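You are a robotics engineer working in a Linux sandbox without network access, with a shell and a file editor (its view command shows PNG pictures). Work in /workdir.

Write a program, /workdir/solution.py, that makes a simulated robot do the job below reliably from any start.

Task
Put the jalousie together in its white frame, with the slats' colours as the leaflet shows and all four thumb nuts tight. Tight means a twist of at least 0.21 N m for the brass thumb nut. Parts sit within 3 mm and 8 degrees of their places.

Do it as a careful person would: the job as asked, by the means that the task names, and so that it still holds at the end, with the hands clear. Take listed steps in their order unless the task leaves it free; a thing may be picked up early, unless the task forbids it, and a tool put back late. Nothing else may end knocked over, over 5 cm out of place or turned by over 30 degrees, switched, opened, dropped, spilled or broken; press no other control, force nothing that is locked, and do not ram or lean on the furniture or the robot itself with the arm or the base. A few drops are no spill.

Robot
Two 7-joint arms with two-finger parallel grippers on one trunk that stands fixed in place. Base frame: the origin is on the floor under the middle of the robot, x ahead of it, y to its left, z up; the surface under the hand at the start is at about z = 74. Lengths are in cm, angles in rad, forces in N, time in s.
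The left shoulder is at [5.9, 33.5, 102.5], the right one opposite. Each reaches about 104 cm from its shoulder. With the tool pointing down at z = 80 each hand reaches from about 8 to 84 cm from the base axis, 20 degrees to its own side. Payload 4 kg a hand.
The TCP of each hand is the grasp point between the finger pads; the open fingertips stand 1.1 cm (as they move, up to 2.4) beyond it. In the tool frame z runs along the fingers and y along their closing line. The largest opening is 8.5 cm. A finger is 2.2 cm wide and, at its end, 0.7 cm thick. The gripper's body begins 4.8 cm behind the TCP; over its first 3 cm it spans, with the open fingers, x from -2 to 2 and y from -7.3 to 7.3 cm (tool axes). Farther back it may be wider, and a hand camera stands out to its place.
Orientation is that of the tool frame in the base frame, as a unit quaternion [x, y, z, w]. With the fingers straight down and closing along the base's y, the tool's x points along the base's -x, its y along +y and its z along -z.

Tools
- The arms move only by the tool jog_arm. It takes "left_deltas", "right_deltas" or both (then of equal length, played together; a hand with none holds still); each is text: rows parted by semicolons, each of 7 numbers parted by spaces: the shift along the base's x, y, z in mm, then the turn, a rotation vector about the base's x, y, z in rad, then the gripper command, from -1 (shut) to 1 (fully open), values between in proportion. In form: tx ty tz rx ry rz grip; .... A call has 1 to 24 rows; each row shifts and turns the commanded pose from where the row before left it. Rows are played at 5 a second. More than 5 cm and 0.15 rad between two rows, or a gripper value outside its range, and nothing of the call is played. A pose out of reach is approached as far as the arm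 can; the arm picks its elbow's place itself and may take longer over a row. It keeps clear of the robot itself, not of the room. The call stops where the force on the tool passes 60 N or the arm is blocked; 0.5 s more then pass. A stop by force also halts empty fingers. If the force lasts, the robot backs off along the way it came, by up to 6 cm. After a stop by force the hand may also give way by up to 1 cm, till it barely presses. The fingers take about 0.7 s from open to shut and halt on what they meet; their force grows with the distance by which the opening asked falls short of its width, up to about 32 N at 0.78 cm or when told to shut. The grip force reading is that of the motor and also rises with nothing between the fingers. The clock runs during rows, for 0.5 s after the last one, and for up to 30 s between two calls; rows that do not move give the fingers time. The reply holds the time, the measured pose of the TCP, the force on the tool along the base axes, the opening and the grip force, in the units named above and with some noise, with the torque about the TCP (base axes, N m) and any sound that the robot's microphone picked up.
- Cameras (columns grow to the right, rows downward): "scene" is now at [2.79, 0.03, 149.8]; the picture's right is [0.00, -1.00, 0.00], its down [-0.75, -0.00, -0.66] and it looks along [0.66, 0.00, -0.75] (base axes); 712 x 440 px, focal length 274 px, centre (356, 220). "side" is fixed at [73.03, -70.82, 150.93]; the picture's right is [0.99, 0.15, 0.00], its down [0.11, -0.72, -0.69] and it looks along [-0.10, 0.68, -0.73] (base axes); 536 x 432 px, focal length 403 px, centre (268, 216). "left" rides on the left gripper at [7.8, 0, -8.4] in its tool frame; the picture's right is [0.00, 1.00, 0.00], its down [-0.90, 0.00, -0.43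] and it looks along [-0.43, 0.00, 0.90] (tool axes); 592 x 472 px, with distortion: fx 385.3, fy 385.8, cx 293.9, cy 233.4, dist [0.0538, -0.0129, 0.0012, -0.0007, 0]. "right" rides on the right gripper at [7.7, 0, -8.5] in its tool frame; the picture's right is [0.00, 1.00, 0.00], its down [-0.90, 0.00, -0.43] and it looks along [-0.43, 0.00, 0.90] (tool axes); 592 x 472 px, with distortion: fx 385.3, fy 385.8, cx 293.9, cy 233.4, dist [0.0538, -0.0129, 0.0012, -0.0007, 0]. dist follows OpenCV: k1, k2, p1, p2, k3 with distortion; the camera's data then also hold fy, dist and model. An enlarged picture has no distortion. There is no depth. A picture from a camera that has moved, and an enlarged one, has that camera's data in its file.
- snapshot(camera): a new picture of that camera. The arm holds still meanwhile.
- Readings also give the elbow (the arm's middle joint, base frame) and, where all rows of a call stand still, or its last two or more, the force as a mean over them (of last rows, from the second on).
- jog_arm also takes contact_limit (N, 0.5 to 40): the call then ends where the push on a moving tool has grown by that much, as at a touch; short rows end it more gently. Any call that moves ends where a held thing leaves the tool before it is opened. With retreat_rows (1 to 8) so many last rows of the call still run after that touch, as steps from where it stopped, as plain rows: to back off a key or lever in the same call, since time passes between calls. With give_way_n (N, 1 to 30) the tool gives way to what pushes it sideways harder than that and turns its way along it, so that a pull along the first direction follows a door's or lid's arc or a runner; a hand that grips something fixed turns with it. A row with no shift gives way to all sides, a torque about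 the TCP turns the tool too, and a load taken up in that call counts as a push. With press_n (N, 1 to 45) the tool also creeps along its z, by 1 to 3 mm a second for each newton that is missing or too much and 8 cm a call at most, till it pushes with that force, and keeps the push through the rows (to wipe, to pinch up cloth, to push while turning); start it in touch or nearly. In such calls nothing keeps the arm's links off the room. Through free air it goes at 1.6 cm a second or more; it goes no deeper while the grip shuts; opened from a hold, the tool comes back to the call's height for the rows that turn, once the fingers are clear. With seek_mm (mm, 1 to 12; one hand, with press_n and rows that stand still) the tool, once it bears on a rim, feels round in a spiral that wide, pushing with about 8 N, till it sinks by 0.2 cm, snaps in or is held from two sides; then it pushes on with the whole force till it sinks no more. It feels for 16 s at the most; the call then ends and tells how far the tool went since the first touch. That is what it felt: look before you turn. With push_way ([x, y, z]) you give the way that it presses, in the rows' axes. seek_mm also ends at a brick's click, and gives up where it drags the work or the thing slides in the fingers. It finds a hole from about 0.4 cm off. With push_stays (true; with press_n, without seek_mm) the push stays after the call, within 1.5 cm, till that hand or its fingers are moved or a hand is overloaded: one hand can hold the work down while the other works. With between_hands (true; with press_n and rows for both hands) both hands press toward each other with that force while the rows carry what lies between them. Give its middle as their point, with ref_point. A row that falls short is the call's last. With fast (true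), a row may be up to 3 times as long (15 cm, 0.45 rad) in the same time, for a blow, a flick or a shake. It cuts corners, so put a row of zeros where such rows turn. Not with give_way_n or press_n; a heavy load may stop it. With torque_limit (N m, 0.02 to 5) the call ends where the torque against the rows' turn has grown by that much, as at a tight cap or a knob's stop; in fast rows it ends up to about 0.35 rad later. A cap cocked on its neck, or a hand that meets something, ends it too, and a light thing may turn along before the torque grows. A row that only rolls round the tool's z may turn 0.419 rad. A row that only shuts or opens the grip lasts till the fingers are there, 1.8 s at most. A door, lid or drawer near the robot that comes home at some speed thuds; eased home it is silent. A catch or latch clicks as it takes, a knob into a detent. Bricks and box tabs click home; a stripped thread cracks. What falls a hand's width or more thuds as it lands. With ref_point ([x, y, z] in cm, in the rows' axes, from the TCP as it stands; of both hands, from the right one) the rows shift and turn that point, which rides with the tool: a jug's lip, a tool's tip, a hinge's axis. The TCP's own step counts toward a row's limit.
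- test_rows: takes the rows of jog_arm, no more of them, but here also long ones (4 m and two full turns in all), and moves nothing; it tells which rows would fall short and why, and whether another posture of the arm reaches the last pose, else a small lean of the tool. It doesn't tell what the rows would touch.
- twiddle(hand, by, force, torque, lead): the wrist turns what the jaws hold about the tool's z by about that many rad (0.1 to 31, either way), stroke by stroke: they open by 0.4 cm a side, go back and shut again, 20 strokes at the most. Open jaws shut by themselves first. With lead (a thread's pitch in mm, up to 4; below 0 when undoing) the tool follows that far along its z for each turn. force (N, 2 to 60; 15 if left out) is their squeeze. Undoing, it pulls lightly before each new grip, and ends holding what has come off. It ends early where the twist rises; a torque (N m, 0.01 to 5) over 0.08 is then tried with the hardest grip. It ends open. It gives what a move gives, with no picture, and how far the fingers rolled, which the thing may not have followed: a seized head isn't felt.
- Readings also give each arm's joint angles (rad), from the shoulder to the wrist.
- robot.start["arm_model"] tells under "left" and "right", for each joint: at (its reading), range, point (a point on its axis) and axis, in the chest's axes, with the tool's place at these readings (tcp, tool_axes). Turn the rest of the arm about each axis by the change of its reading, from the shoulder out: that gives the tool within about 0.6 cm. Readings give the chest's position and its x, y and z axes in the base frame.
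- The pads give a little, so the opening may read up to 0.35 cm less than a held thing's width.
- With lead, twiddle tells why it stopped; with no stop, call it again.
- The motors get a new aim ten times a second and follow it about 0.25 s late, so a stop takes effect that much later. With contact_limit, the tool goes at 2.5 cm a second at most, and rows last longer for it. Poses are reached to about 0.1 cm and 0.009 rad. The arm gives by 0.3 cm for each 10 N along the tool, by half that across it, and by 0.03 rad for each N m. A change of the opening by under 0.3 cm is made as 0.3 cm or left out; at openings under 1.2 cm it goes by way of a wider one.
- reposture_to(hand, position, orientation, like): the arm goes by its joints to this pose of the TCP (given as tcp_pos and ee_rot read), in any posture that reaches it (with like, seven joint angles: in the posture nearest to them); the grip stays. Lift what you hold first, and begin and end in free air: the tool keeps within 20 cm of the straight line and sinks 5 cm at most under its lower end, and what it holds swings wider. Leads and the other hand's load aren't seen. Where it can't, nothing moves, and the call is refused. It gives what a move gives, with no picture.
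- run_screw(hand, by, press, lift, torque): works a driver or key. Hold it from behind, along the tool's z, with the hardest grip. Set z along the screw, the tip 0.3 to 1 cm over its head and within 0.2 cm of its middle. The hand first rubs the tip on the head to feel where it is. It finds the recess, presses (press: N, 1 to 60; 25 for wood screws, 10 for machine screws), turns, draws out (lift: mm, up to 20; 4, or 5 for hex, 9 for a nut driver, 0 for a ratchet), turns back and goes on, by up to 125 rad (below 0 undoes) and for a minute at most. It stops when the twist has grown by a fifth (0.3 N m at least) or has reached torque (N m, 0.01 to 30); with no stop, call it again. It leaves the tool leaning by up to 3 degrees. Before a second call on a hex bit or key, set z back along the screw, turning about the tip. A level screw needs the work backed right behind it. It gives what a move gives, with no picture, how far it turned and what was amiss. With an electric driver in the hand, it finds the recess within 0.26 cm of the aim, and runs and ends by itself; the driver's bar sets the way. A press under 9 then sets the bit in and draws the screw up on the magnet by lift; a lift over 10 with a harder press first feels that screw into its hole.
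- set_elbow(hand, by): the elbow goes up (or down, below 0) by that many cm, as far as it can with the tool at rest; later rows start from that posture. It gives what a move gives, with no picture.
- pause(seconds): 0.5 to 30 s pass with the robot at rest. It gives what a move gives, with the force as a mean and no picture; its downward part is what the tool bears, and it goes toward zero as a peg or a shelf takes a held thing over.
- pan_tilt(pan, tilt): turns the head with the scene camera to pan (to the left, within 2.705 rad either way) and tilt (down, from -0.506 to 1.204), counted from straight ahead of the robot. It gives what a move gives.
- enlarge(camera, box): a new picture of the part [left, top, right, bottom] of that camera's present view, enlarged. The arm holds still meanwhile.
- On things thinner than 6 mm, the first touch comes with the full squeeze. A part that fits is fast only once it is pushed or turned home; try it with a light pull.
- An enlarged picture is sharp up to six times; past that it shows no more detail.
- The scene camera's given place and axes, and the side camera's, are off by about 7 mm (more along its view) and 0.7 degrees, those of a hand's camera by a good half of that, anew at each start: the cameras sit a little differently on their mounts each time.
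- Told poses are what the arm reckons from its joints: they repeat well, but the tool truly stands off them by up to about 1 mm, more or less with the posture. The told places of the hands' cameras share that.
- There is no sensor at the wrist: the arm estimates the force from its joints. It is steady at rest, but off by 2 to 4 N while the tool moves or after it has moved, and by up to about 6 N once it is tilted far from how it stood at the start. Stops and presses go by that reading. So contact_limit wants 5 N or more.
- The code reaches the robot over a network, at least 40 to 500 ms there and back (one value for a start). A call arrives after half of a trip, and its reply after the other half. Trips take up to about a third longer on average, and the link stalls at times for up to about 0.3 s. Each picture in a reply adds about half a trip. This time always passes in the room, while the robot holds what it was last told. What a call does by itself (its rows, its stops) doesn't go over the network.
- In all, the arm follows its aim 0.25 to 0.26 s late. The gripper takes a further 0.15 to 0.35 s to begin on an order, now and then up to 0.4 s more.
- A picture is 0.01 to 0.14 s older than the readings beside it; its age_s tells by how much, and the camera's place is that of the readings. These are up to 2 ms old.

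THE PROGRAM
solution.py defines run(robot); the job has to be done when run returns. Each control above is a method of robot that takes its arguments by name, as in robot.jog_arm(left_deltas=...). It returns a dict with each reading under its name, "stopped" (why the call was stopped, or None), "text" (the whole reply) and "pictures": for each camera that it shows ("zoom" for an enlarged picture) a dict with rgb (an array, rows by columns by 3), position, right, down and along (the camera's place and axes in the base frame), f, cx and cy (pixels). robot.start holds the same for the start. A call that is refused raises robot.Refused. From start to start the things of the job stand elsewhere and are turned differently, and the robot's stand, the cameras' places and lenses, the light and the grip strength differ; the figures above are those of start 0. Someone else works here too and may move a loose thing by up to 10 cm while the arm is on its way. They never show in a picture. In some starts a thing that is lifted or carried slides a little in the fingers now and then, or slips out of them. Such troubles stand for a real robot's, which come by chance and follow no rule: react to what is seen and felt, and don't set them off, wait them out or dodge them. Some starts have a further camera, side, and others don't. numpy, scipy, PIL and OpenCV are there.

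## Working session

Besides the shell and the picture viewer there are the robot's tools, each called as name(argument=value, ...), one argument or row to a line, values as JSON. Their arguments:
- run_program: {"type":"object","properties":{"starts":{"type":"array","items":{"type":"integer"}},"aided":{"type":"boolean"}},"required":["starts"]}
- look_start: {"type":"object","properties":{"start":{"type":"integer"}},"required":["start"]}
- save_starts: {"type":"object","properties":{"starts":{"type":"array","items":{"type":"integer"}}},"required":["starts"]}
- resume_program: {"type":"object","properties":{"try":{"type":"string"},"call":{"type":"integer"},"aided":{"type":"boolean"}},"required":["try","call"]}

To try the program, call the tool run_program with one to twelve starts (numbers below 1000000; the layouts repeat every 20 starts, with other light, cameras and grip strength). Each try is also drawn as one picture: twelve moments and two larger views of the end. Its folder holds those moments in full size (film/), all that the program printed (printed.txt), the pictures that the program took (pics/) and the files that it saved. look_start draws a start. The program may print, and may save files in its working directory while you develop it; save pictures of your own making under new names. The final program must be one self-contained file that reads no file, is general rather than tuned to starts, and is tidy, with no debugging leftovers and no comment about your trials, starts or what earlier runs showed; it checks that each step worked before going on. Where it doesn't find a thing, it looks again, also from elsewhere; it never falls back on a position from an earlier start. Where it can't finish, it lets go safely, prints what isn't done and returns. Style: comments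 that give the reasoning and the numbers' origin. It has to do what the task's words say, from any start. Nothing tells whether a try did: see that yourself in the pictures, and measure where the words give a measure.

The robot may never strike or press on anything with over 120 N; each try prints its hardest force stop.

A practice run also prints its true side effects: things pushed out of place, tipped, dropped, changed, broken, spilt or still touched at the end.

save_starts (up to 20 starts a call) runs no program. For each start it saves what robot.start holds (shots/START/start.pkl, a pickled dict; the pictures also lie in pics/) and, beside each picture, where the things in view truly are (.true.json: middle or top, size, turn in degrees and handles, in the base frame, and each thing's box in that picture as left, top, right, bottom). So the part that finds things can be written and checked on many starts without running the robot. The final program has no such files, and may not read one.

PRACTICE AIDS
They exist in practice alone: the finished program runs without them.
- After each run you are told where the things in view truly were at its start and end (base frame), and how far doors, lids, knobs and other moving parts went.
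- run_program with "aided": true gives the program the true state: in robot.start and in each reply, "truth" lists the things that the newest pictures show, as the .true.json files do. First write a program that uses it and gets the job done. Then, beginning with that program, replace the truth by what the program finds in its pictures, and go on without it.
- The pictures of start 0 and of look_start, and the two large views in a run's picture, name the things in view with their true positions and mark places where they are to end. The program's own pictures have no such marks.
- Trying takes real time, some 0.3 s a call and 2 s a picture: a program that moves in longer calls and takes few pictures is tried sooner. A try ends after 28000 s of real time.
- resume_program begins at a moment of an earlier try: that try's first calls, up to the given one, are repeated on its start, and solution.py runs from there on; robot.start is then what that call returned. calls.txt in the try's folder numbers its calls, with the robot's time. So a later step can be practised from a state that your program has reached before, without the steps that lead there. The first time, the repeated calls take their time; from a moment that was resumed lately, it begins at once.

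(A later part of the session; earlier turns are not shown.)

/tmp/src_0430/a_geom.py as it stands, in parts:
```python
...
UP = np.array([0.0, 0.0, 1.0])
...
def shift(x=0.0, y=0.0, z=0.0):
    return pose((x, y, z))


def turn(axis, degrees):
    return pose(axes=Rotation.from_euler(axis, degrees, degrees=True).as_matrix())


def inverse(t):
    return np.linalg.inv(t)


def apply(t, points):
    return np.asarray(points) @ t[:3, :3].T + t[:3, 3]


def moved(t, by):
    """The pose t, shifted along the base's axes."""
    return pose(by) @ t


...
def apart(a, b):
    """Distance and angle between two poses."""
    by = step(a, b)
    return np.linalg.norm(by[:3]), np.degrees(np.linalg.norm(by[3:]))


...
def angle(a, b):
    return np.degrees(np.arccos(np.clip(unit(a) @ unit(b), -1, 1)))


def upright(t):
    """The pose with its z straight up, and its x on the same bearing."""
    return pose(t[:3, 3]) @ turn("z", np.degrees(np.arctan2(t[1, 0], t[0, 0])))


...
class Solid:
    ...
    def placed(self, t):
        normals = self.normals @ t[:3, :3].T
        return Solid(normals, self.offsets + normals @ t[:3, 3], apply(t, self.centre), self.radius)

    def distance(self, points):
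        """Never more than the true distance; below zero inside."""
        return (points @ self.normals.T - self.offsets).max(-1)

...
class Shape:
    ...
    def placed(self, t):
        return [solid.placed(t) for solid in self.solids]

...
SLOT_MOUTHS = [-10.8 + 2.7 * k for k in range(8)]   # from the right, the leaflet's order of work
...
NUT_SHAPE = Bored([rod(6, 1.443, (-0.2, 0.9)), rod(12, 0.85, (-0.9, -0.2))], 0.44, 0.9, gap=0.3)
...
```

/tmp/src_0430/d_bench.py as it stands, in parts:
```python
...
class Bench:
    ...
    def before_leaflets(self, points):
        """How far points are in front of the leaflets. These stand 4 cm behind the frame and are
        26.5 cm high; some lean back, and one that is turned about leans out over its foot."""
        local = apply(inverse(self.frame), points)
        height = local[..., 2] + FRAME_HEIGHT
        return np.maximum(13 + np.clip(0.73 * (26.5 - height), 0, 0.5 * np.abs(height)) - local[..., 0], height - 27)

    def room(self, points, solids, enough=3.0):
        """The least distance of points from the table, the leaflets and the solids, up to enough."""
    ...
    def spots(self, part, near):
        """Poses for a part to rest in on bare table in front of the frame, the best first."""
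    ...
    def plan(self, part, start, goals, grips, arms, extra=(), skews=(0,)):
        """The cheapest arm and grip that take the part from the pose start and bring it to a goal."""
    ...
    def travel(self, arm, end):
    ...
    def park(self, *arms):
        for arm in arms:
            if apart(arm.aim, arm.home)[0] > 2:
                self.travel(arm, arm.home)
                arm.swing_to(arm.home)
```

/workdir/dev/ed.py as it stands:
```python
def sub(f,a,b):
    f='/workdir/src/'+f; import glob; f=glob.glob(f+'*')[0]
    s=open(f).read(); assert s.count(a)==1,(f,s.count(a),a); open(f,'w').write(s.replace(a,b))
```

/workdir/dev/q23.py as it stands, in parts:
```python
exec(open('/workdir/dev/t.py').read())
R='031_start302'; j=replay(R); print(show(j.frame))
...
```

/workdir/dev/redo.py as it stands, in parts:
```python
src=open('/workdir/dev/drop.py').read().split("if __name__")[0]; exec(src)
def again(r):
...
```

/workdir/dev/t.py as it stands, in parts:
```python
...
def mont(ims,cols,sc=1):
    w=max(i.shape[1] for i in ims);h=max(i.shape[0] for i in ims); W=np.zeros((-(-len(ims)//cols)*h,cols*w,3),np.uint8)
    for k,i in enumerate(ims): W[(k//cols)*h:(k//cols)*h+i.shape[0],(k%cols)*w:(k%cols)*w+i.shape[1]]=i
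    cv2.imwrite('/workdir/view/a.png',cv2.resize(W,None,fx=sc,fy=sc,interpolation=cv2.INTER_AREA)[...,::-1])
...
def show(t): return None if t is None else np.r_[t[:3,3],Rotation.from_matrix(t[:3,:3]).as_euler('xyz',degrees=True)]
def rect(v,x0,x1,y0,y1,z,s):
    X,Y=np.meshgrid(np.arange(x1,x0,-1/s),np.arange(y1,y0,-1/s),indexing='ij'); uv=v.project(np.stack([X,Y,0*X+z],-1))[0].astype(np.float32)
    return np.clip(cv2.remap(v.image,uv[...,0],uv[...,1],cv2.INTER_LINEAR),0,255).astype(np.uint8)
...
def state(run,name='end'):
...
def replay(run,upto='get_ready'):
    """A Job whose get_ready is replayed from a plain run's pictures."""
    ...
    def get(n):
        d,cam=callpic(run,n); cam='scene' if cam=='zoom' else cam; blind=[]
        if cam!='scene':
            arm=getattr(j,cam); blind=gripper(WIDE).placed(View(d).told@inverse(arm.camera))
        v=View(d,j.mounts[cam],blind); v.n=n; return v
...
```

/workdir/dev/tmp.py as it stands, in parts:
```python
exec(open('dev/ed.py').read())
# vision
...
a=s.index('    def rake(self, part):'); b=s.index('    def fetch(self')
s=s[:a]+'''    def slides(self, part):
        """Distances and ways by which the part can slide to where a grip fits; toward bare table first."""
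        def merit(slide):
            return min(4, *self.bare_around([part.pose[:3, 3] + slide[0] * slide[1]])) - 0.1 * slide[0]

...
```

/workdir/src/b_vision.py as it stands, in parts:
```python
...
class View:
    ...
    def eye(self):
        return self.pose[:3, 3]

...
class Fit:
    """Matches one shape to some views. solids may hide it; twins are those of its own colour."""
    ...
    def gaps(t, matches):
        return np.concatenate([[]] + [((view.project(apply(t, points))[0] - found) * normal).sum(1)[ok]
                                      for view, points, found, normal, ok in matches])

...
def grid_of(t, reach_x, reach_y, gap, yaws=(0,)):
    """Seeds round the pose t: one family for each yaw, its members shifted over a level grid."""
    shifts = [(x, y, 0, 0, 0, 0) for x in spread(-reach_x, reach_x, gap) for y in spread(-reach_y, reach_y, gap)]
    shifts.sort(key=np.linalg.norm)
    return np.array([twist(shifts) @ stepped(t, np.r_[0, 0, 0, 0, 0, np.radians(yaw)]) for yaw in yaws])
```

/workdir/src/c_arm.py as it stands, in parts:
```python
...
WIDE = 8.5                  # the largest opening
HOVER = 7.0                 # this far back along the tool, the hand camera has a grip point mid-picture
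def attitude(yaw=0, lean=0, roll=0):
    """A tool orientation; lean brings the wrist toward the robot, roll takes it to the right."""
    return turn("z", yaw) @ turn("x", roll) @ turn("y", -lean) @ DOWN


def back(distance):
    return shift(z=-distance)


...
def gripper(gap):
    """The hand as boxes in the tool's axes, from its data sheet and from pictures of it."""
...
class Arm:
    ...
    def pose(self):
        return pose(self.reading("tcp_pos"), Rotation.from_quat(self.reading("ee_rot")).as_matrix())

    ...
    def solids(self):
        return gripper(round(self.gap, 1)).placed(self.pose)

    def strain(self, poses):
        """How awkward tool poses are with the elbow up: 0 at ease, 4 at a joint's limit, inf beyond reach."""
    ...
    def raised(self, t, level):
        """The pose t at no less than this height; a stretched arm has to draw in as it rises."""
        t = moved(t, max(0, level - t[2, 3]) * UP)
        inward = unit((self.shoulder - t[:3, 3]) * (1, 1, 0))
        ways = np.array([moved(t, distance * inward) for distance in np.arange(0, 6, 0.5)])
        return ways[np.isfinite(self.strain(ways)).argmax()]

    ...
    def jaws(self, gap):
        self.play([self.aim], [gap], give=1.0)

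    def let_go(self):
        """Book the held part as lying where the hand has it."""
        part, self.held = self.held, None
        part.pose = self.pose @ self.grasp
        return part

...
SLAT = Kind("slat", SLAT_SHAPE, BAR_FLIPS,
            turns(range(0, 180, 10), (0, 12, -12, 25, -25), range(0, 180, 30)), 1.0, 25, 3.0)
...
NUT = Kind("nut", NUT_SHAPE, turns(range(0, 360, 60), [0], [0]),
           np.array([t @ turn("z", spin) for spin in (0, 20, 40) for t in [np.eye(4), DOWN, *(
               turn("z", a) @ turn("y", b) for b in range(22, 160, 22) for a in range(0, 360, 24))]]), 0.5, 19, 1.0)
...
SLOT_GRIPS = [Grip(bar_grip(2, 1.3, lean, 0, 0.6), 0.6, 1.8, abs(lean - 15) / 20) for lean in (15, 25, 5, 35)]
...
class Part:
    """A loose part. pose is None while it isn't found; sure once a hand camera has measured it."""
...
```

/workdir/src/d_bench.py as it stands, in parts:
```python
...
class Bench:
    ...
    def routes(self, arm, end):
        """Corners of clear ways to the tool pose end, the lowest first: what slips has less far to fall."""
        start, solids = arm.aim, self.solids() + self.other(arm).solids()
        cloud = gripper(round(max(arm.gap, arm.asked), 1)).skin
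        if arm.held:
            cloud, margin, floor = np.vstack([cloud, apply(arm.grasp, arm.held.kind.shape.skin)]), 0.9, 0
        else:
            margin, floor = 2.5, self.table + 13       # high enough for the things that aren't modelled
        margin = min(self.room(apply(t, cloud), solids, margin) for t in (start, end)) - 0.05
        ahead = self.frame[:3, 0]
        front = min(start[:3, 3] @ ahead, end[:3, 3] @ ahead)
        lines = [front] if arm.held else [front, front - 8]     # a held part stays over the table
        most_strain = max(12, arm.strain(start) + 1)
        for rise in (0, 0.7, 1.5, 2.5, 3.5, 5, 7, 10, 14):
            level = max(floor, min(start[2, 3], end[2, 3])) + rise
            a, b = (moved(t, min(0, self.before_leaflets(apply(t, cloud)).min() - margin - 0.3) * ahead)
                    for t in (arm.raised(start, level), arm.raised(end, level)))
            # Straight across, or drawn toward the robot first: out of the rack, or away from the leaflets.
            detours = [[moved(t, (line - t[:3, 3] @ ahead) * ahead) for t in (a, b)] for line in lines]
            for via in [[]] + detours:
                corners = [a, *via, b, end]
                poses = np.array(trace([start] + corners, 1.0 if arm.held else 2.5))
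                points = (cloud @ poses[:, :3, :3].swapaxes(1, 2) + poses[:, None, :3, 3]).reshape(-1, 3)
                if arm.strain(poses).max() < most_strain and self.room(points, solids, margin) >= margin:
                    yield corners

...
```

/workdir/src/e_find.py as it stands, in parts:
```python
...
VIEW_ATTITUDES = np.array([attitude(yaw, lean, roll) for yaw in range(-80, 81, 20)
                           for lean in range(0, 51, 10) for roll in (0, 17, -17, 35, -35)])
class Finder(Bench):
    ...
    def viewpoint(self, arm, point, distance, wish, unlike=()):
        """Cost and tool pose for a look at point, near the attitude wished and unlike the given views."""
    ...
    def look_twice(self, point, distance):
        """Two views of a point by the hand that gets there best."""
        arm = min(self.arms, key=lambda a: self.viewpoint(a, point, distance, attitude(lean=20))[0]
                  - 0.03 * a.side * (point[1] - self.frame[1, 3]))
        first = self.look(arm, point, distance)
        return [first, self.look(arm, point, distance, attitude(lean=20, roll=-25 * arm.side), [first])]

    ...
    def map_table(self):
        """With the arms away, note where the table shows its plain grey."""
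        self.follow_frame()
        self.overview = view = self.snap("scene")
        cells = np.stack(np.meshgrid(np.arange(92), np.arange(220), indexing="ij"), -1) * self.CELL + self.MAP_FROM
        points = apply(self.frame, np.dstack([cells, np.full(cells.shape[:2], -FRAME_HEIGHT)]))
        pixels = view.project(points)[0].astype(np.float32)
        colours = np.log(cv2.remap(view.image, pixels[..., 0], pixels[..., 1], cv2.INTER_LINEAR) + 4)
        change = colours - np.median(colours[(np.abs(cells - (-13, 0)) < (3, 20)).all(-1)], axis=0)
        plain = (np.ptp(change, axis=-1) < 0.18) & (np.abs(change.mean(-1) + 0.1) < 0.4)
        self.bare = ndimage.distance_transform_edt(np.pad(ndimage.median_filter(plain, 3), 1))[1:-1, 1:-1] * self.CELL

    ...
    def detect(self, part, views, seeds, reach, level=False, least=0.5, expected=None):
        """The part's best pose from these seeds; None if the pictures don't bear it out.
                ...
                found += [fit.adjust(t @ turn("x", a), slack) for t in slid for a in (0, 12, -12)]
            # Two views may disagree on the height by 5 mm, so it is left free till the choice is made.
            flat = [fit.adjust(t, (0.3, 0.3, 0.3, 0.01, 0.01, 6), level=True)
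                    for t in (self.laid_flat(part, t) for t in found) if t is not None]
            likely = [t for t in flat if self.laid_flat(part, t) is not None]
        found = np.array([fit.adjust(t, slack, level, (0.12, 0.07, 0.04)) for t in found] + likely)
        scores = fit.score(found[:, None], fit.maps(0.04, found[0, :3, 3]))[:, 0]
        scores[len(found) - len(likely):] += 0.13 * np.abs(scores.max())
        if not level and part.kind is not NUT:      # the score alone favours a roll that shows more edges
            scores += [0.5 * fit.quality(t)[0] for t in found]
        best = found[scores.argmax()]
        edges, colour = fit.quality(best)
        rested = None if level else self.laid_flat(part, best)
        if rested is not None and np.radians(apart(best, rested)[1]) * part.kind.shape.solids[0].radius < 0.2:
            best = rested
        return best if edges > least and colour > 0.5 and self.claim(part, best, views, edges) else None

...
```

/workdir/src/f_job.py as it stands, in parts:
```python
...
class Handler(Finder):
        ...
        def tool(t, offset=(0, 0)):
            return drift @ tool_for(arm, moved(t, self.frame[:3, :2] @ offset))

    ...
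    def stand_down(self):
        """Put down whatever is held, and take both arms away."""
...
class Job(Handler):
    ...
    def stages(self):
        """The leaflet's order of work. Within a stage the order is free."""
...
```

View /workdir/view/a.png

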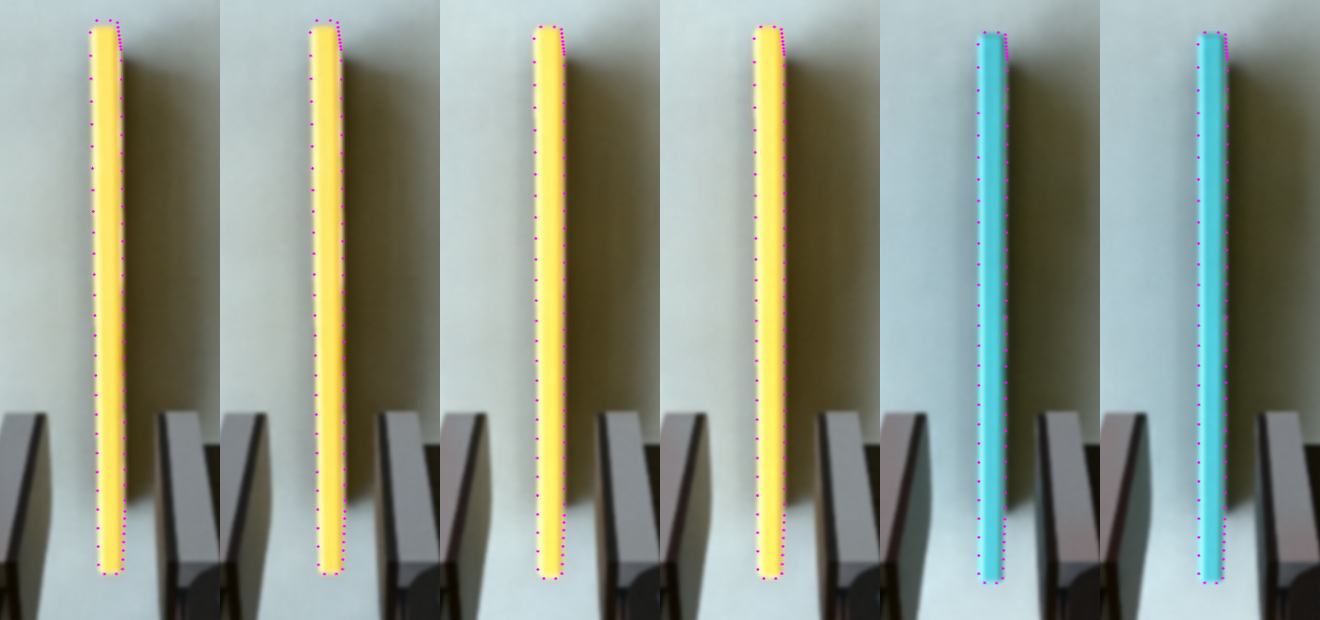

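```bash
cd /workdir && export OMP_NUM_THREADS=1 OPENBLAS_NUM_THREADS=1 && cat > dev/q24.py <<'E'
exec(open('/workdir/dev/t.py').read())
R='031_start307'; j=replay(R); rng=np.random.default_rng(0)
for c,col in ((81,'yellow'),(193,'yellow'),(353,'teal'),(146,'teal'),(259,'teal')):
    v=j.get(c); tool=v.told@inverse(j.right.camera); v.blind=gripper(1.8).placed(tool)
    part=Part(SLAT,col)
    cands=[tool@back(-HOVER)@inverse(g.tool) for g in SLOT_GRIPS]; exp0=upright(min(cands,key=lambda t:angle(t[:3,2],UP)))
    out=[];P=[]
    for k in range(16):
        exp=moved(exp0,rng.normal(size=3)*(.08,.08,.06))
        Q=[]; oq=Fit.quality; Fit.quality=lambda s,t:(Q.append((t,oq(s,t))),Q[-1][1])[1]
        r=j.detect(part,[v],grid_of(exp, 0.9, 0.9, 0.3, (0, -6, 6)),.3,level=True,expected=exp); Fit.quality=oq
        out.append(Q[-1][1][0]); P.append(Q[-1][0][:3,3])
    print(c,np.round(out,2),np.std(P,0))
E
python dev/q24.py; cat > /tmp/e.py <<'E'
exec(open('dev/ed.py').read())
sub('e_','''        if not level and part.kind is not NUT:      # the score alone favours a roll that shows more edges
''','''        if part.kind is not NUT:    # the score alone favours a roll that shows more edges, even if they miss
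''')
E
python /tmp/e.py; python dev/q24.py
```

```text
81 [0.89 0.91 0.39 0.95 0.96 0.92 0.92 0.39 0.39 0.91 0.91 0.89 0.89 0.38 0.39 0.85] [0.05 0.06 0.05]
193 [0.38 0.96 0.96 0.99 0.95 0.99 0.39 0.96 0.96 0.96 0.97 1.   0.96 0.38 1.   0.96] [0.04 0.05 0.05]
353 [0.96 0.92 0.93 0.93 0.96 0.95 0.93 0.93 0.95 0.96 0.96 0.95 0.95 0.93 0.93 0.93] [0.01 0.04 0.05]
146 [0.95 0.91 0.93 0.95 0.93 0.92 0.91 0.95 0.92 0.92 0.95 0.92 0.92 0.92 0.92 0.93] [0.   0.05 0.07]
259 [0.93 0.93 0.93 0.89 0.93 0.93 0.93 0.95 0.91 0.67 0.93 0.93 0.93 0.93 0.95 0.92] [0.01 0.05 0.06]
81 [0.89 0.91 0.96 0.95 0.96 0.92 0.92 0.95 0.96 0.91 0.91 0.89 0.89 0.95 0.91 0.85] [0.   0.07 0.05]
193 [0.96 0.96 0.96 0.99 0.95 0.99 0.96 0.96 0.96 0.96 0.97 1.   0.96 0.96 1.   0.96] [0.   0.04 0.05]
353 [0.96 0.92 0.93 0.93 0.96 0.95 0.93 0.93 0.95 0.96 0.96 0.95 0.95 0.93 0.93 0.93] [0.01 0.04 0.05]
146 [0.95 0.91 0.93 0.95 0.93 0.92 0.91 0.95 0.92 0.92 0.95 0.92 0.92 0.92 0.92 0.93] [0.   0.05 0.07]
259 [0.93 0.93 0.93 0.89 0.93 0.93 0.93 0.95 0.91 0.95 0.93 0.93 0.93 0.93 0.95 0.92] [0.   0.05 0.06]
```

```bash
cd /workdir && export OMP_NUM_THREADS=1 OPENBLAS_NUM_THREADS=1 && cat > dev/q25.py <<'E'
exec(open('/workdir/dev/t.py').read())
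R='031_start307'; j=replay(R); ims=[]
j.follow_frame=lambda:None
for c in (40,87,124,199):
    j.snap=lambda cam:j.get(c); j.map_table()
    ims.append(np.dstack([(np.clip(j.bare/6.5,0,1)*255).astype(np.uint8)[::-1,::-1]]*3)); ims.append(rect(j.overview,j.frame[0,3]-30,j.frame[0,3]+16,j.frame[1,3]-60,j.frame[1,3]+50,74,2))
    print(c,[apply(inverse(j.frame),t[:3,3])[:2].round(1).tolist() for t in itertools.islice(j.spots(j.slats[5],apply(j.frame,(0,10,0))),10)])
mont(ims,2,2.5)
E
python dev/q25.py
```

```text
40 [[-14.5, 26.0], [-16.0, 10.0], [-16.0, 14.0], [-15.0, 0.0], [-15.5, 6.0], [-15.5, 18.0], [-15.5, 22.0], [-12.0, 30.0], [-16.0, 30.0], [-10.5, 26.0]]
87 []
124 [[-14.5, 26.0], [-16.0, 10.0], [-16.0, 14.0], [-15.0, 0.0], [-15.5, 6.0], [-15.5, 18.0], [-15.5, 22.0], [-12.0, 30.0], [-16.0, 30.0], [-10.5, 26.0]]
199 [[-12.5, 28.0], [-15.5, 30.0], [-16.0, 26.0], [-10.0, 32.0], [-9.5, 26.0], [-18.5, -8.0], [-18.5, -12.0], [-17.5, -24.0], [-17.5, -28.0], [-18.0, -18.0]]
```

View /workdir/view/a.png

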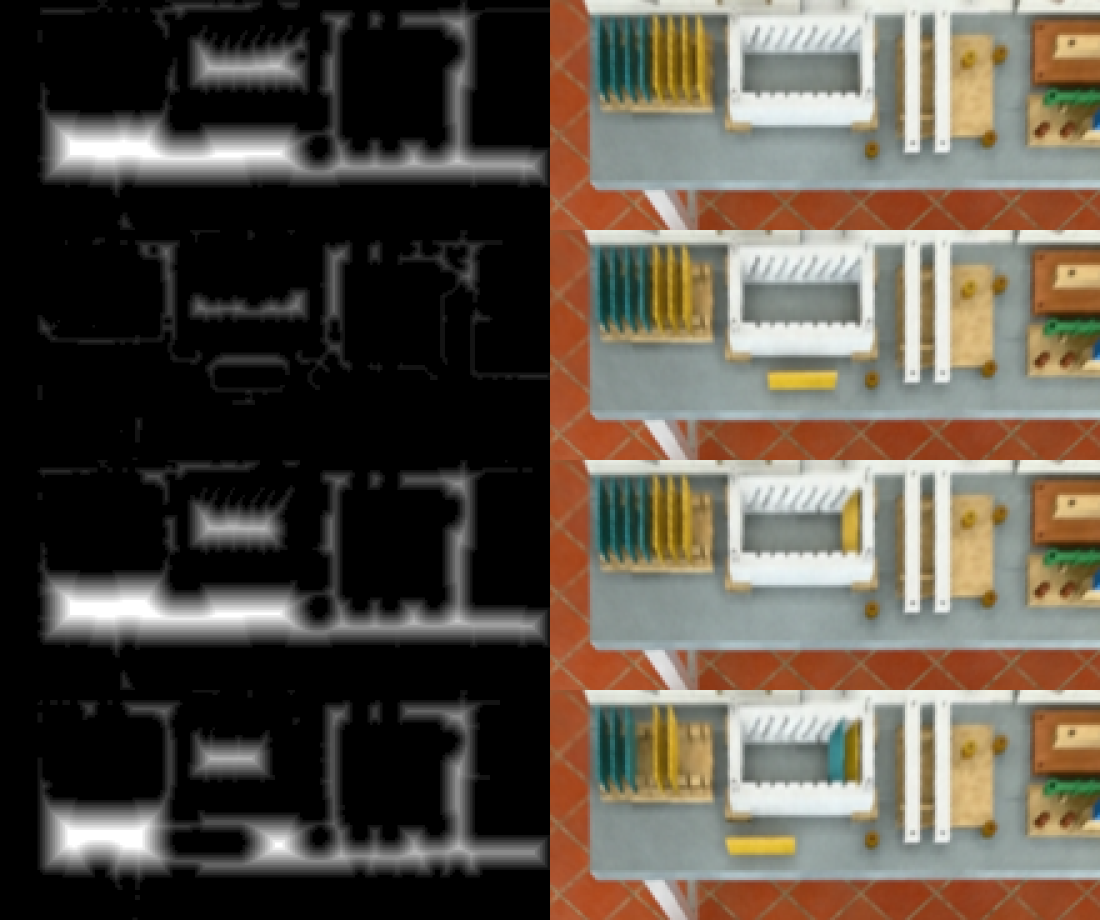

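```bash
cd /workdir && export OMP_NUM_THREADS=1 OPENBLAS_NUM_THREADS=1 && cat > /tmp/e.py <<'E'
exec(open('dev/ed.py').read())
sub('e_','''        change = colours - np.median(colours[(np.abs(cells - (-13, 0)) < (3, 20)).all(-1)], axis=0)
''','''        # The sample is all the strip before the kit: a slat there tints the table round it for some way.
        change = colours - np.median(colours[(np.abs(cells - (-15, 5)) < (4, 34)).all(-1)], axis=0)
''')
sub('e_','''        if part.kind is not NUT:    # the score alone favours a roll that shows more edges, even if they miss
''','''        if level or part.kind is not NUT:       # the score alone favours a roll that shows more edges, met or not
''')
sub('d_','''        for rise in (0, 0.7, 1.5, 2.5, 3.5, 5, 7, 10, 14):
''','''        # The way out of a tight place may be tighter still, so in the end half the margin has to do.
        for share, rise in itertools.product((1, 0.5), (0, 0.7, 1.5, 2.5, 3.5, 5, 7, 10, 14)):
''')
sub('d_','''self.room(points, solids, margin) >= margin:''','''self.room(points, solids, margin) >= share * margin:''')
E
python /tmp/e.py; python dev/q25.py; cat dev/drop.py; grep -h -o "brass thumb nut.\{0,60\}" shots/*/pics/*scene*.true.json 2>/dev/null | head -2; ls shots | wc -l
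```

```text
40 [[-14.5, 26.0], [-15.0, 0.0], [-16.0, 10.0], [-16.0, 6.0], [-16.0, 14.0], [-15.5, 18.0], [-15.5, 22.0], [-12.0, 30.0], [-16.0, 30.0], [-10.5, 26.0]]
87 [[-14.5, 26.0], [-12.5, 30.0], [-15.5, 22.0], [-16.5, 18.0], [-16.5, 30.0], [-10.5, 26.0], [-9.5, 32.0], [-18.0, -24.0], [-17.5, -28.0], [-17.5, -32.0]]
124 [[-14.5, 26.0], [-16.0, 10.0], [-16.0, 14.0], [-15.0, 0.0], [-15.5, 6.0], [-15.5, 18.0], [-15.5, 22.0], [-12.0, 30.0], [-16.0, 30.0], [-10.5, 26.0]]
199 [[-12.5, 28.0], [-15.5, 30.0], [-16.5, 26.0], [-10.0, 32.0], [-9.5, 26.0], [-18.0, -24.0], [-17.5, -28.0], [-17.5, -32.0]]
exec(open('/workdir/dev/t.py').read())
import copy
from multiprocessing import Pool
class Done(Exception): pass
def settle(j,part,t,v,w,T=0.55):
    sh=part.kind.shape; pts=sh.skin
    if part.kind is NUT: pts=np.vstack([sh.corners,sh.edge[::2]])
    ext=np.ptp(sh.corners,axis=0); I=np.array([ext[1]**2+ext[2]**2,ext[0]**2+ext[2]**2,ext[0]**2+ext[1]**2])/12
    S=j.solids(part)+[Solid(np.array([UP]),np.array([j.table]),t[:3,3],99)]
    n=unit(j.frame[:3,:3]@(-1,0,0.35)); S.append(Solid(np.array([n]),np.array([n@apply(j.frame,(13.2,0,-FRAME_HEIGHT))]),t[:3,3],99))
    p,R=t[:3,3].copy(),t[:3,:3].copy(); dt=0.0012
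    for k in range(int(T/dt)):
        P=pts@R.T+p
        if k%15==0: near=[s for s in S if s.distance(P).min()<2.0]
        F=np.array([0,0,-981.]); M=np.zeros(3); Iw=R@np.diag(1/I)@R.T
        for s in near:
            D=P@s.normals.T-s.offsets; d=D.max(1); m=d<0
            if not m.any(): continue
            wt=d[m]**2; wt/=wt.sum(); r=wt@P[m]-p; nn=unit(wt@s.normals[D[m].argmax(1)]); vel=v+np.cross(w,r); vn=vel@nn
            me=1/(1+np.cross(r,nn)@Iw@np.cross(r,nn))
            fn=max(0,40000*-d.min()-300*me*vn); vt=vel-vn*nn; sp=np.linalg.norm(vt)+1e-9; u=vt/sp; mt=1/(1+np.cross(r,u)@Iw@np.cross(r,u))
            f=fn*nn-u*min(0.5*fn,0.5*mt*sp/dt); F+=f; M+=np.cross(r,f)
        v=v+F*dt; w=(w+Iw@M*dt)*0.996; p=p+v*dt; R=Rotation.from_rotvec(w*dt).as_matrix()@R
    return pose(p,R)
def setup(run,stepno):
    j=state(run,'s%02d'%stepno); cap={}
    def fetch(part,goals,grips,arms): cap.update(part=part,goals=goals,grips=grips,arms=arms); raise Done
    j.fetch=fetch; j.locate=lambda p:None; j.spot_nuts=lambda:None
    if stepno>=9:
        nx=state(run,'s%02d'%min(stepno+1,14))
        if all(n.pose is None for n in j.nuts): j.nuts=nx.nuts
    try: sum(j.stages(),[])[stepno][1]()
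    except Done: pass
    del j.fetch
    return j,cap
def verdict(j,cap):
    part=cap['part']; out=[]
    def take(p,plan): out.append(plan); raise Done
    j.take=take; part.blocked=0; part.sure=True
    try: j.fetch(**cap)
    except Done: return 'direct' if any(out[0].goal is g for g in cap['goals']) else 'aside'
    except Trouble as e:
        if 'spot' in str(e): return 'NOSPOT'
    def tips(*a):
        r=Handler.fingertips_at(j,*a)
        if r: raise Done
    j.fingertips_at=tips
    try: j.rake(part)
    except Done: return 'rake'
    return 'NONE'
_ROWS={}
def carried(run,stepno):
    """The part's poses in all rows of its carry, by a dry run of the real code."""
    if (run,stepno) in _ROWS: return _ROWS[run,stepno]
    j=state(run,'s%02d'%stepno); rows=[]
    if stepno>=9 and all(n.pose is None for n in j.nuts): j.nuts=state(run,'s%02d'%min(stepno+1,14)).nuts
    for arm in j.arms:
        def put(t,arm=arm):
            arm.aim=t; j.link.last[arm.name+'_tcp_pos']=t[:3,3]; j.link.last[arm.name+'_ee_rot']=Rotation.from_matrix(t[:3,:3]).as_quat()
        def play(poses,gaps=(),arm=arm,put=put,**k):
            if arm.held and 'contact_limit' not in k or arm.held and sys._getframe(2).f_code.co_name=='lift':
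                for a,b in zip([arm.aim,*poses],poses): rows.append((b@arm.grasp,step(a@arm.grasp,b@arm.grasp)*5))
            if gaps: arm.asked=gaps[-1]
            j.link.last[arm.name+'_finger_gap']=arm.width if arm.held else arm.asked
            put(poses[-1]); return True
        arm.play=play; arm.can_follow=lambda p:True; arm.swing_to=put; arm.settle=lambda t:None
    def close_on(arm,part,plan):
        t=part.pose@plan.flip; arm.swing_to(t@plan.grip.tool); arm.held,arm.grasp,arm.width,part.pose=part,inverse(plan.grip.tool),plan.grip.width,None; arm.asked=0; j.link.last[arm.name+'_finger_gap']=arm.width
    def gauge(arm): raise Done
    j.close_on=close_on; j.gauge=gauge; j.locate=lambda p:None; j.spot_nuts=lambda:None
    try: sum(j.stages(),[])[stepno][1]()
    except Done: pass
    _ROWS[run,stepno]=rows; return rows
def one(c):
    run,stepno,seed=c; rng=np.random.default_rng(seed)
    try: j,cap=setup(run,stepno); part=cap['part']; rows=carried(run,stepno); t,v=rows[rng.integers(len(rows))]
    except Exception as e: return c,'skip',None,None,0
    part.pose=settle(j,part,t,v[:3]*(1,1,.3)+rng.normal(size=3)*3,v[3:]+rng.normal(size=3)*(1 if part.kind is BATTEN else 3))
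    t0=time.time(); local=inverse(j.frame)@part.pose; v='off' if local[0,3]<-20.5 else verdict(j,cap)
    if v in('NONE','rake') and part.kind is SLAT and local[1,3]>14:
        for s in j.slats:
            if s is not part and not s.fitted: s.pose=None
        v+='/'+verdict(j,cap)
    return c,v,part.pose,local,time.time()-t0
if __name__=='__main__':
    lo,hi,n,seed=map(int,sys.argv[1:5]); rng=np.random.default_rng(seed)
    runs=sys.argv[5:] or ['024_start40','024_start45','024_start52','024_start59']
    C=[(runs[rng.integers(len(runs))],int(rng.integers(lo,hi+1)),seed*1000+i) for i in range(n)]
    C.sort(); R=Pool(2).map(one,C,6); pickle.dump(R,open('/tmp/drop_%d_%d.pkl'%(lo,seed),'wb'))
    from collections import Counter; print(Counter(r[1] for r in R),'max time %.0f'%max(r[4] for r in R))
    for c,v,t,l,dt in R:
        if v not in('skip','direct','aside'): print(c,v,show(l).round(1),'%.0fs'%dt)
brass thumb nut", "centre": [58.8, 4.9, 74.9], "size": [2.9, 2.5, 1.8], "ya
brass thumb nut", "centre": [67.0, -39.7, 75.2], "size": [2.9, 2.5, 1.8], "
20
```

```bash
cd /workdir && export OMP_NUM_THREADS=1 OPENBLAS_NUM_THREADS=1 && ls shots shots/2 shots/2/pics && python - <<'E'
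import json,glob
for s in range(20):
    T={}
    for f in glob.glob('/workdir/shots/%d/pics/*.true.json'%s):
        d=json.load(open(f)); d=d if isinstance(d,list) else d.get('things',d)
        for x in d:
            if 'thumb' in x['name']: T[tuple(x['centre'])]=(x['yaw'],x.get('tilt'))
    print(s,T)
E
```

```text
shots:
0
1
10
11
12
13
14
15
16
17
18
19
2
3
4
5
6
7
8
9

shots/2:
pics
start.pkl

shots/2/pics:
000_left.json
000_left.png
000_left.true.json
000_right.json
000_right.png
000_right.true.json
000_scene.json
000_scene.png
000_scene.true.json
000_side.json
000_side.png
000_side.true.json
0 {(58.8, 4.9, 74.9): (52.0, 0), (67.0, -39.7, 75.2): (26.0, 49), (72.5, -41.4, 74.9): (-28.0, 0), (74.7, -32.9, 75.7): (105.0, 0)}
1 {(48.4, -37.4, 74.9): (-176.0, 0), (46.5, -46.4, 74.9): (152.0, 0), (60.0, -47.4, 74.9): (87.0, 0), (62.7, -40.2, 75.7): (25.0, 0)}
2 {(79.4, -37.3, 74.9): (38.0, 0), (52.3, -11.5, 74.9): (-174.0, 0), (64.8, -35.9, 75.7): (-118.0, 0), (66.9, -41.4, 74.9): (179.0, 0)}
3 {(56.0, -7.3, 74.9): (-129.0, 0), (55.4, -13.7, 74.9): (-9.0, 0), (55.2, -18.4, 74.9): (-97.0, 0), (64.2, -47.3, 74.9): (-137.0, 0)}
4 {(50.3, -46.8, 74.9): (153.0, 0), (63.7, -45.9, 74.9): (-44.0, 0), (45.7, -6.9, 74.9): (60.0, 0), (52.6, -41.0, 75.7): (122.0, 0)}
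5 {(48.8, -7.2, 74.9): (-31.0, 0), (46.7, -35.8, 74.9): (78.0, 0), (52.7, -35.2, 74.9): (134.0, 0), (66.2, -30.6, 75.7): (-99.0, 0)}
6 {(51.8, -4.7, 74.9): (-158.0, 0), (69.9, -22.5, 74.9): (-76.0, 0), (62.0, -45.4, 74.9): (-107.0, 0), (55.3, -45.1, 74.9): (78.0, 0)}
7 {(54.4, -14.4, 74.9): (-90.0, 0), (73.0, -39.6, 74.9): (-107.0, 3), (56.4, -37.5, 74.9): (-115.0, 3), (71.5, -33.2, 75.7): (58.0, 0)}
8 {(45.9, 1.5, 74.9): (158.0, 0), (42.8, -9.1, 74.9): (6.0, 0), (60.9, -31.8, 75.7): (66.0, 0), (66.0, -30.3, 75.7): (-61.0, 0)}
9 {(55.4, -50.4, 74.9): (31.0, 0), (78.3, -52.3, 74.9): (-8.0, 0), (68.4, -51.8, 74.9): (-131.0, 0), (62.1, -43.0, 75.7): (-8.0, 0)}
10 {(46.9, -42.9, 74.9): (38.0, 0), (50.4, -41.7, 75.3): (-102.0, 90), (70.9, -51.8, 74.9): (-146.0, 0), (48.2, -52.7, 74.9): (-101.0, 0)}
11 {(62.5, -48.3, 74.9): (32.0, 0), (74.8, -46.7, 74.9): (-170.0, 0), (59.0, -42.9, 74.9): (-135.0, 0), (82.1, -42.6, 75.7): (-67.0, 0)}
12 {(57.7, -42.3, 74.9): (-96.0, 0), (77.5, -52.3, 74.9): (-161.0, 0), (58.7, -47.8, 74.9): (-12.0, 0), (68.7, -51.0, 74.9): (-99.0, 0)}
13 {(70.0, -47.7, 74.9): (164.0, 0), (48.1, -41.9, 74.9): (115.0, 0), (50.5, -20.1, 74.9): (45.0, 0), (74.2, -41.4, 74.9): (-29.0, 0)}
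14 {(56.5, -50.0, 74.9): (-133.0, 0), (48.0, -49.7, 75.2): (-37.0, 61), (44.0, -27.5, 74.9): (-93.0, 0), (51.5, -42.5, 75.7): (89.0, 0)}
15 {(52.8, -48.4, 74.9): (-157.0, 0), (73.0, -37.3, 75.7): (-88.0, 0), (53.7, -20.2, 74.9): (-57.0, 0), (65.6, -40.1, 75.7): (110.0, 0)}
16 {(48.4, -44.5, 74.9): (-97.0, 0), (49.8, -16.3, 74.9): (-95.0, 0), (61.2, -39.4, 75.7): (-143.0, 0), (54.0, -39.0, 75.7): (98.0, 0)}
17 {(65.7, -42.7, 74.9): (-118.0, 0), (53.8, -10.8, 74.9): (-143.0, 0), (72.4, -43.1, 74.9): (-88.0, 0), (66.6, -34.5, 75.7): (-44.0, 0)}
18 {(55.0, -7.2, 74.9): (137.0, 0), (54.1, -22.0, 74.9): (-19.0, 0), (67.1, -39.4, 75.7): (-100.0, 0), (72.7, -47.6, 74.9): (42.0, 0)}
19 {(41.4, -13.3, 74.9): (68.0, 0), (38.0, -40.1, 74.9): (-175.0, 0), (47.9, -42.8, 75.7): (135.0, 0), (55.8, -37.6, 75.7): (-37.0, 0)}
```

```bash
cd /workdir && export OMP_NUM_THREADS=1 OPENBLAS_NUM_THREADS=1 && cat > dev/dry.py <<'E'
"""Dry run of the planning (perfect arms and vision) for whole layouts; usage: dry.py lo hi moved_rounds"""
exec(open('/workdir/dev/drop.py').read().split("if __name__")[0])
FR={0:(74,-.5),1:(64,-5.5),2:(69,-.5),3:(69,-5.5),4:(59,-5.5),5:(64,4.5),6:(69,-5.5),7:(69,-.5),8:(59,4.5),9:(69,-10.5),10:(64,-10.5),11:(74,-5.5),12:(74,-10.5),13:(64,-5.5),14:(59,-10.5),15:(69,-5.5),18:(69,-5.5),16:(64,-5.5),17:(69,-.5),19:(54,-5.5)}
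def nuts_of(s):
    T={}
    for f in glob.glob('/workdir/shots/%d/pics/*.true.json'%s):
        d=json.load(open(f)); d=d if isinstance(d,list) else d.get('things',d)
        for x in d:
            if 'thumb' in x['name']: T[tuple(x['centre'])]=(x['yaw'],x.get('tilt'))
    return [shift(*p)@turn('z',y)@turn('y',t if t>5 else 0) for p,(y,t) in T.items()]
def make(s,rng,move):
    j=state('024_start45','s01'); new=shift(FR[s][0]-.1+rng.normal()*.1,FR[s][1]+rng.normal()*.1,j.frame[2,3])@turn('z',rng.normal()*.3); M=new@inverse(j.frame)
    j.frame=new; j.fixtures=[f.placed(M) for f in j.fixtures]
    for p in j.slats+j.battens: p.pose=M@p.pose
    truth=dict(zip(j.nuts,nuts_of(s)))
    for n in j.nuts: n.pose=truth[n]
    for n in j.nuts:
        while move:
            t=moved(truth[n],np.r_[rng.uniform(-10,10,2),0])@turn('z',rng.uniform(0,360)); l=apply(inverse(j.frame),t[:3,3])
            if np.linalg.norm(t[:2,3]-truth[n][:2,3])>10 or l[0]<-19.5 or l[0]>11 or l[1]<-43.5 or abs(l[0])<10 and abs(l[1])<15: continue
            ok=[z for z in (.9,1.7) if j.room(apply(pose((*t[:2,3],j.table+z+.1),upright(t)[:3,:3]),NUT_SHAPE.skin),j.solids(n))>0.03]
            if ok and (ok[0]==.9 or min(f.distance(np.r_[t[:2,3],j.table+.1]) for f in j.fixtures)<-0.05):
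                n.pose=truth[n]=pose((*t[:2,3],j.table+ok[0]),upright(t)[:3,:3]); break
    j.notes=[]
    for arm in j.arms:
        def put(t,arm=arm):
            arm.aim=t; j.link.last[arm.name+'_tcp_pos']=t[:3,3]; j.link.last[arm.name+'_ee_rot']=Rotation.from_matrix(t[:3,:3]).as_quat()
        def play(poses,gaps=(),arm=arm,put=put,**k):
            if gaps: arm.asked=gaps[-1]
            j.link.last[arm.name+'_finger_gap']=arm.width if arm.held else arm.asked
            if not np.isfinite(arm.strain(np.array(poses))).all(): j.notes.append('beyond reach in '+sys._getframe(2).f_code.co_name)
            put(poses[-1]); return True
        def swing(t,arm=arm,put=put):
            if t is not arm.home: j.notes.append('swing from '+sys._getframe(2).f_code.co_name)
            put(t)
        arm.play=play; arm.can_follow=lambda p:True; arm.swing_to=swing; arm.settle=lambda t,put=put:put(t); put(arm.home)
    class V: pass
    def snap(c): v=V(); a=getattr(j,c); v.eye=(a.pose@a.camera)[:3,3]; v.pose=a.pose@a.camera; return v
    j.snap=snap; j.zoom=lambda *a:None; j.register=lambda v,*a:v; j.follow_frame=lambda:j.park(*j.arms); j.map_table=j.follow_frame
    def close_on(arm,part,plan):
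        t=part.pose@plan.flip; arm.asked=plan.grip.opening; j.travel(arm,t@plan.grip.tool@plan.skew@back(HOVER)); arm.play([t@plan.grip.tool])
        arm.held,arm.grasp,arm.width,part.pose=part,inverse(plan.grip.tool),plan.grip.width,None; arm.asked=0; j.link.last[arm.name+'_finger_gap']=arm.width
    j.close_on=close_on; j.gauge=lambda arm:np.eye(4)
    def locate(part):
        if not part.sure:
            j.look_twice(part.pose[:3,3],part.kind.viewing); part.sure=True
            if part.kind is NUT and abs(part.pose[2,2])>.75 and part.pose[2,3]<j.table+1.5: part.pose=pose((*part.pose[:2,3],j.table+.9),upright(part.pose)[:3,:3])
    j.locate=locate
    def spot():
        j.park(*j.arms)
        for n in j.nuts: n.sure=n.fitted
    j.spot_nuts=spot
    def check_seat(arm,part,seat): part.pose=seat; part.sure=True; return 0
    j.check_seat=check_seat
    def screw(arm,stroke):
        arm.let_go(); arm.jaws(3.7); arm.move(arm.aim@back(2),arm.raised(arm.aim@back(HOVER-1),0))
    j.screw=screw; j.best_of=lambda nut,v,h,sl:h[0,2]
    return j,truth
def whole(c):
    s,move,first=c; rng=np.random.default_rng(s*100+move); j,truth=make(s,rng,move); out=[]; t0=time.time()
    if first>8:
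        for k,p in enumerate(j.slats): p.pose=j.frame@shift(y=SLOT_MOUTHS[k])@turn('x',35)@shift(z=-2.39); p.fitted=True
    for i,(name,act) in enumerate(sum(j.stages(),[])):
        if i<first: continue
        for k in range(4):
            j.notes=[]
            try: act(); e=None
            except Trouble as x: e=str(x); j.stand_down()
            if e or j.notes: out.append((name,e,j.notes))
            if not e: break
    return c,out,[apply(inverse(j.frame),truth[n][:3,3]).round(1).tolist() for n in j.nuts if not n.fitted],time.time()-t0
if __name__=='__main__':
    first,m0,m1=map(int,sys.argv[1:4])
    for c,out,left,dt in Pool(2).imap(whole,[(s,m,first) for m in range(m0,m1) for s in range(20)]):
        if out or left: print(c,out,left,'%.0fs'%dt,flush=True)
E
time timeout 550 python dev/dry.py 1 0 1
```

```text
(2, 0, 1) [('the far right nut', "the left hand can't look there", []), ('the far right nut', "the left hand can't look there", []), ('the far right nut', "the left hand can't look there", []), ('the far right nut', "the left hand can't look there", [])] [[10.6, -36.7, -3.4]] 20s
(13, 0, 1) [('the far right nut', "the left hand can't look there", []), ('the far right nut', "the left hand can't look there", []), ('the far right nut', "the left hand can't look there", []), ('the far right nut', "the left hand can't look there", []), ('the near right nut', "the left hand can't look there", []), ('the near right nut', "the left hand can't look there", []), ('the near right nut', "the left hand can't look there", []), ('the near right nut', "the left hand can't look there", [])] [[6.1, -42.1, -3.4], [10.3, -35.8, -3.4]] 17s
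(14, 0, 1) [('slat 4', None, ['beyond reach in lift', 'swing from lower_in'])] [] 23s
real	3m14.900s
user	6m13.646s
sys	0m1.236s
```

```bash
cd /workdir && export OMP_NUM_THREADS=1 OPENBLAS_NUM_THREADS=1 && cat > dev/q26.py <<'E'
exec(open('/workdir/dev/dry.py').read().split("if __name__=='__main__':\n    first")[0])
for s in (2,13):
    j,truth=make(s,np.random.default_rng(s*100),0)
    for n in j.nuts:
        p=n.pose[:3,3]; print(s,p,[(round(j.viewpoint(a,p,19,attitude(lean=20))[0],1)) for a in j.arms])
    p=max(j.nuts,key=lambda n:n.pose[0,3]).pose[:3,3]; arm=j.right
    tools = VIEW_ATTITUDES.copy(); cameras = tools @ arm.camera
    tools[:, :3, 3] = p - 19 * cameras[:, :3, 2] - cameras[:, :3, 3]
    costs = arm.strain(tools) + np.array([apart(t, attitude(lean=20))[1] for t in VIEW_ATTITUDES]) / 15
    for i in np.argsort(costs)[:60:5]:
        pts=apply(tools[i], gripper(WIDE).skin); print(show(tools[i]).round(0),costs[i].round(1),round(j.room(pts,j.solids()),2),(pts[:,2].min()-j.table).round(1),j.before_leaflets(pts).min().round(1))
E
python dev/q26.py
```

```text
2 [ 79.4 -37.3  74.9] [inf, inf]
2 [ 52.3 -11.5  74.9] [np.float64(0.5), np.float64(0.7)]
2 [ 64.8 -35.9  75.7] [np.float64(7.2), np.float64(0.7)]
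2 [ 66.9 -41.4  74.9] [inf, np.float64(0.7)]
[ 77. -37.  83. 180. -20.   0.] 0.0 2.02 8.0 2.0
[ 78. -37.  84. 180. -10.   0.] 1.5 -1.26 8.3 -1.3
[  76.  -41.   82. -161.  -29.   10.] 2.0 3.0 5.6 4.0
[ 76. -34.  82. 161. -29. -10.] 2.4 2.85 5.6 4.1
[  78.  -41.   83. -162.  -19.   14.] 2.5 -0.18 6.2 -0.2
[ 77. -39.  83. 180. -20.  40.] 2.9 0.23 8.0 0.2
[ 77. -36.  83. 180. -20. -40.] 2.9 0.34 8.0 0.3
[ 77. -32.  81. 141. -24.  -2.] 3.3 0.59 3.4 4.1
[ 75. -34.  82. 143. -16.  32.] 3.6 1.39 3.9 8.0
[  77.  -42.   82. -158.  -38.   26.] 3.8 3.0 4.8 4.0
[ 78. -33.  82. 145.   0.  20.] 4.0 -0.72 4.3 -0.7
[ 78. -32.  82. 145.  -8.   6.] 4.3 -0.75 4.2 -0.8
13 [ 70.  -47.7  74.9] [inf, np.float64(0.2)]
13 [ 48.1 -41.9  74.9] [inf, np.float64(1.3)]
13 [ 50.5 -20.1  74.9] [np.float64(0.5), np.float64(0.9)]
13 [ 74.2 -41.4  74.9] [inf, inf]
[ 72. -41.  83. 180. -20.   0.] 0.0 2.28 8.0 2.3
[ 72. -41.  83. 180. -20. -20.] 1.3 1.78 8.0 1.8
[  72.  -43.   83. -163.  -10.  -23.] 1.8 0.22 6.5 0.2
[ 74. -39.  83. 163.   0.  20.] 2.1 -2.64 6.7 -2.6
[ 71. -40.  83. 162. -19.  26.] 2.6 3.0 6.2 4.2
[ 72. -40.  83. 163. -10.  43.] 2.9 1.97 6.6 2.0
[ 72. -43.  83. 180. -20.  40.] 2.9 0.5 8.0 0.5
[  72.  -47.   81. -141.  -24.    2.] 3.0 2.03 3.3 4.4
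[ 71. -37.  82. 145.  -8.  26.] 3.2 1.41 4.2 3.7
[ 75. -41.  84. 180.   0.   0.] 3.5 -3.59 8.5 -3.6
[ 72. -36.  81. 141. -24.  -2.] 3.6 0.6 3.4 4.3
[ 70. -40.  83. 180. -30. -20.] 3.9 3.0 7.3 5.4
```

```bash
cd /workdir && export OMP_NUM_THREADS=1 OPENBLAS_NUM_THREADS=1 && cat > /tmp/e.py <<'E'
exec(open('dev/ed.py').read())
sub('e_','''        tools = VIEW_ATTITUDES.copy()
        cameras = tools @ arm.camera
        tools[:, :3, 3] = point - distance * cameras[:, :3, 2] - cameras[:, :3, 3]
        costs = arm.strain(tools) + np.array([apart(t, wish)[1] for t in VIEW_ATTITUDES]) / 15
''','''        farther = np.repeat([0, 3, 6], len(VIEW_ATTITUDES))     # near the leaflets only that leaves the hand room
        tools = np.tile(VIEW_ATTITUDES, (3, 1, 1))
        cameras = tools @ arm.camera
        tools[:, :3, 3] = point - (distance + farther[:, None]) * cameras[:, :3, 2] - cameras[:, :3, 3]
        costs = arm.strain(tools) + farther + np.tile([apart(t, wish)[1] for t in VIEW_ATTITUDES], 3) / 15
''')
E
python /tmp/e.py; time timeout 570 python dev/dry.py 11 0 6
```

```text
(6, 1, 11) [('the far right nut', None, ['swing from lower_in'])] [] 4s
(11, 2, 11) [('the far left nut', 'no clear way for the right arm', ['swing from lower_in'])] [] 3s
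(19, 4, 11) [('the far right nut', 'no clear way for the right arm', ['swing from close_on']), ('the far right nut', 'no clear way for the right arm', ['swing from close_on']), ('the far right nut', 'no clear way for the right arm', ['swing from close_on']), ('the far right nut', 'no clear way for the right arm', ['swing from close_on'])] [[-14.6, -40.4, -3.4]] 32s
real	4m51.235s
user	9m32.865s
sys	0m1.140s
```

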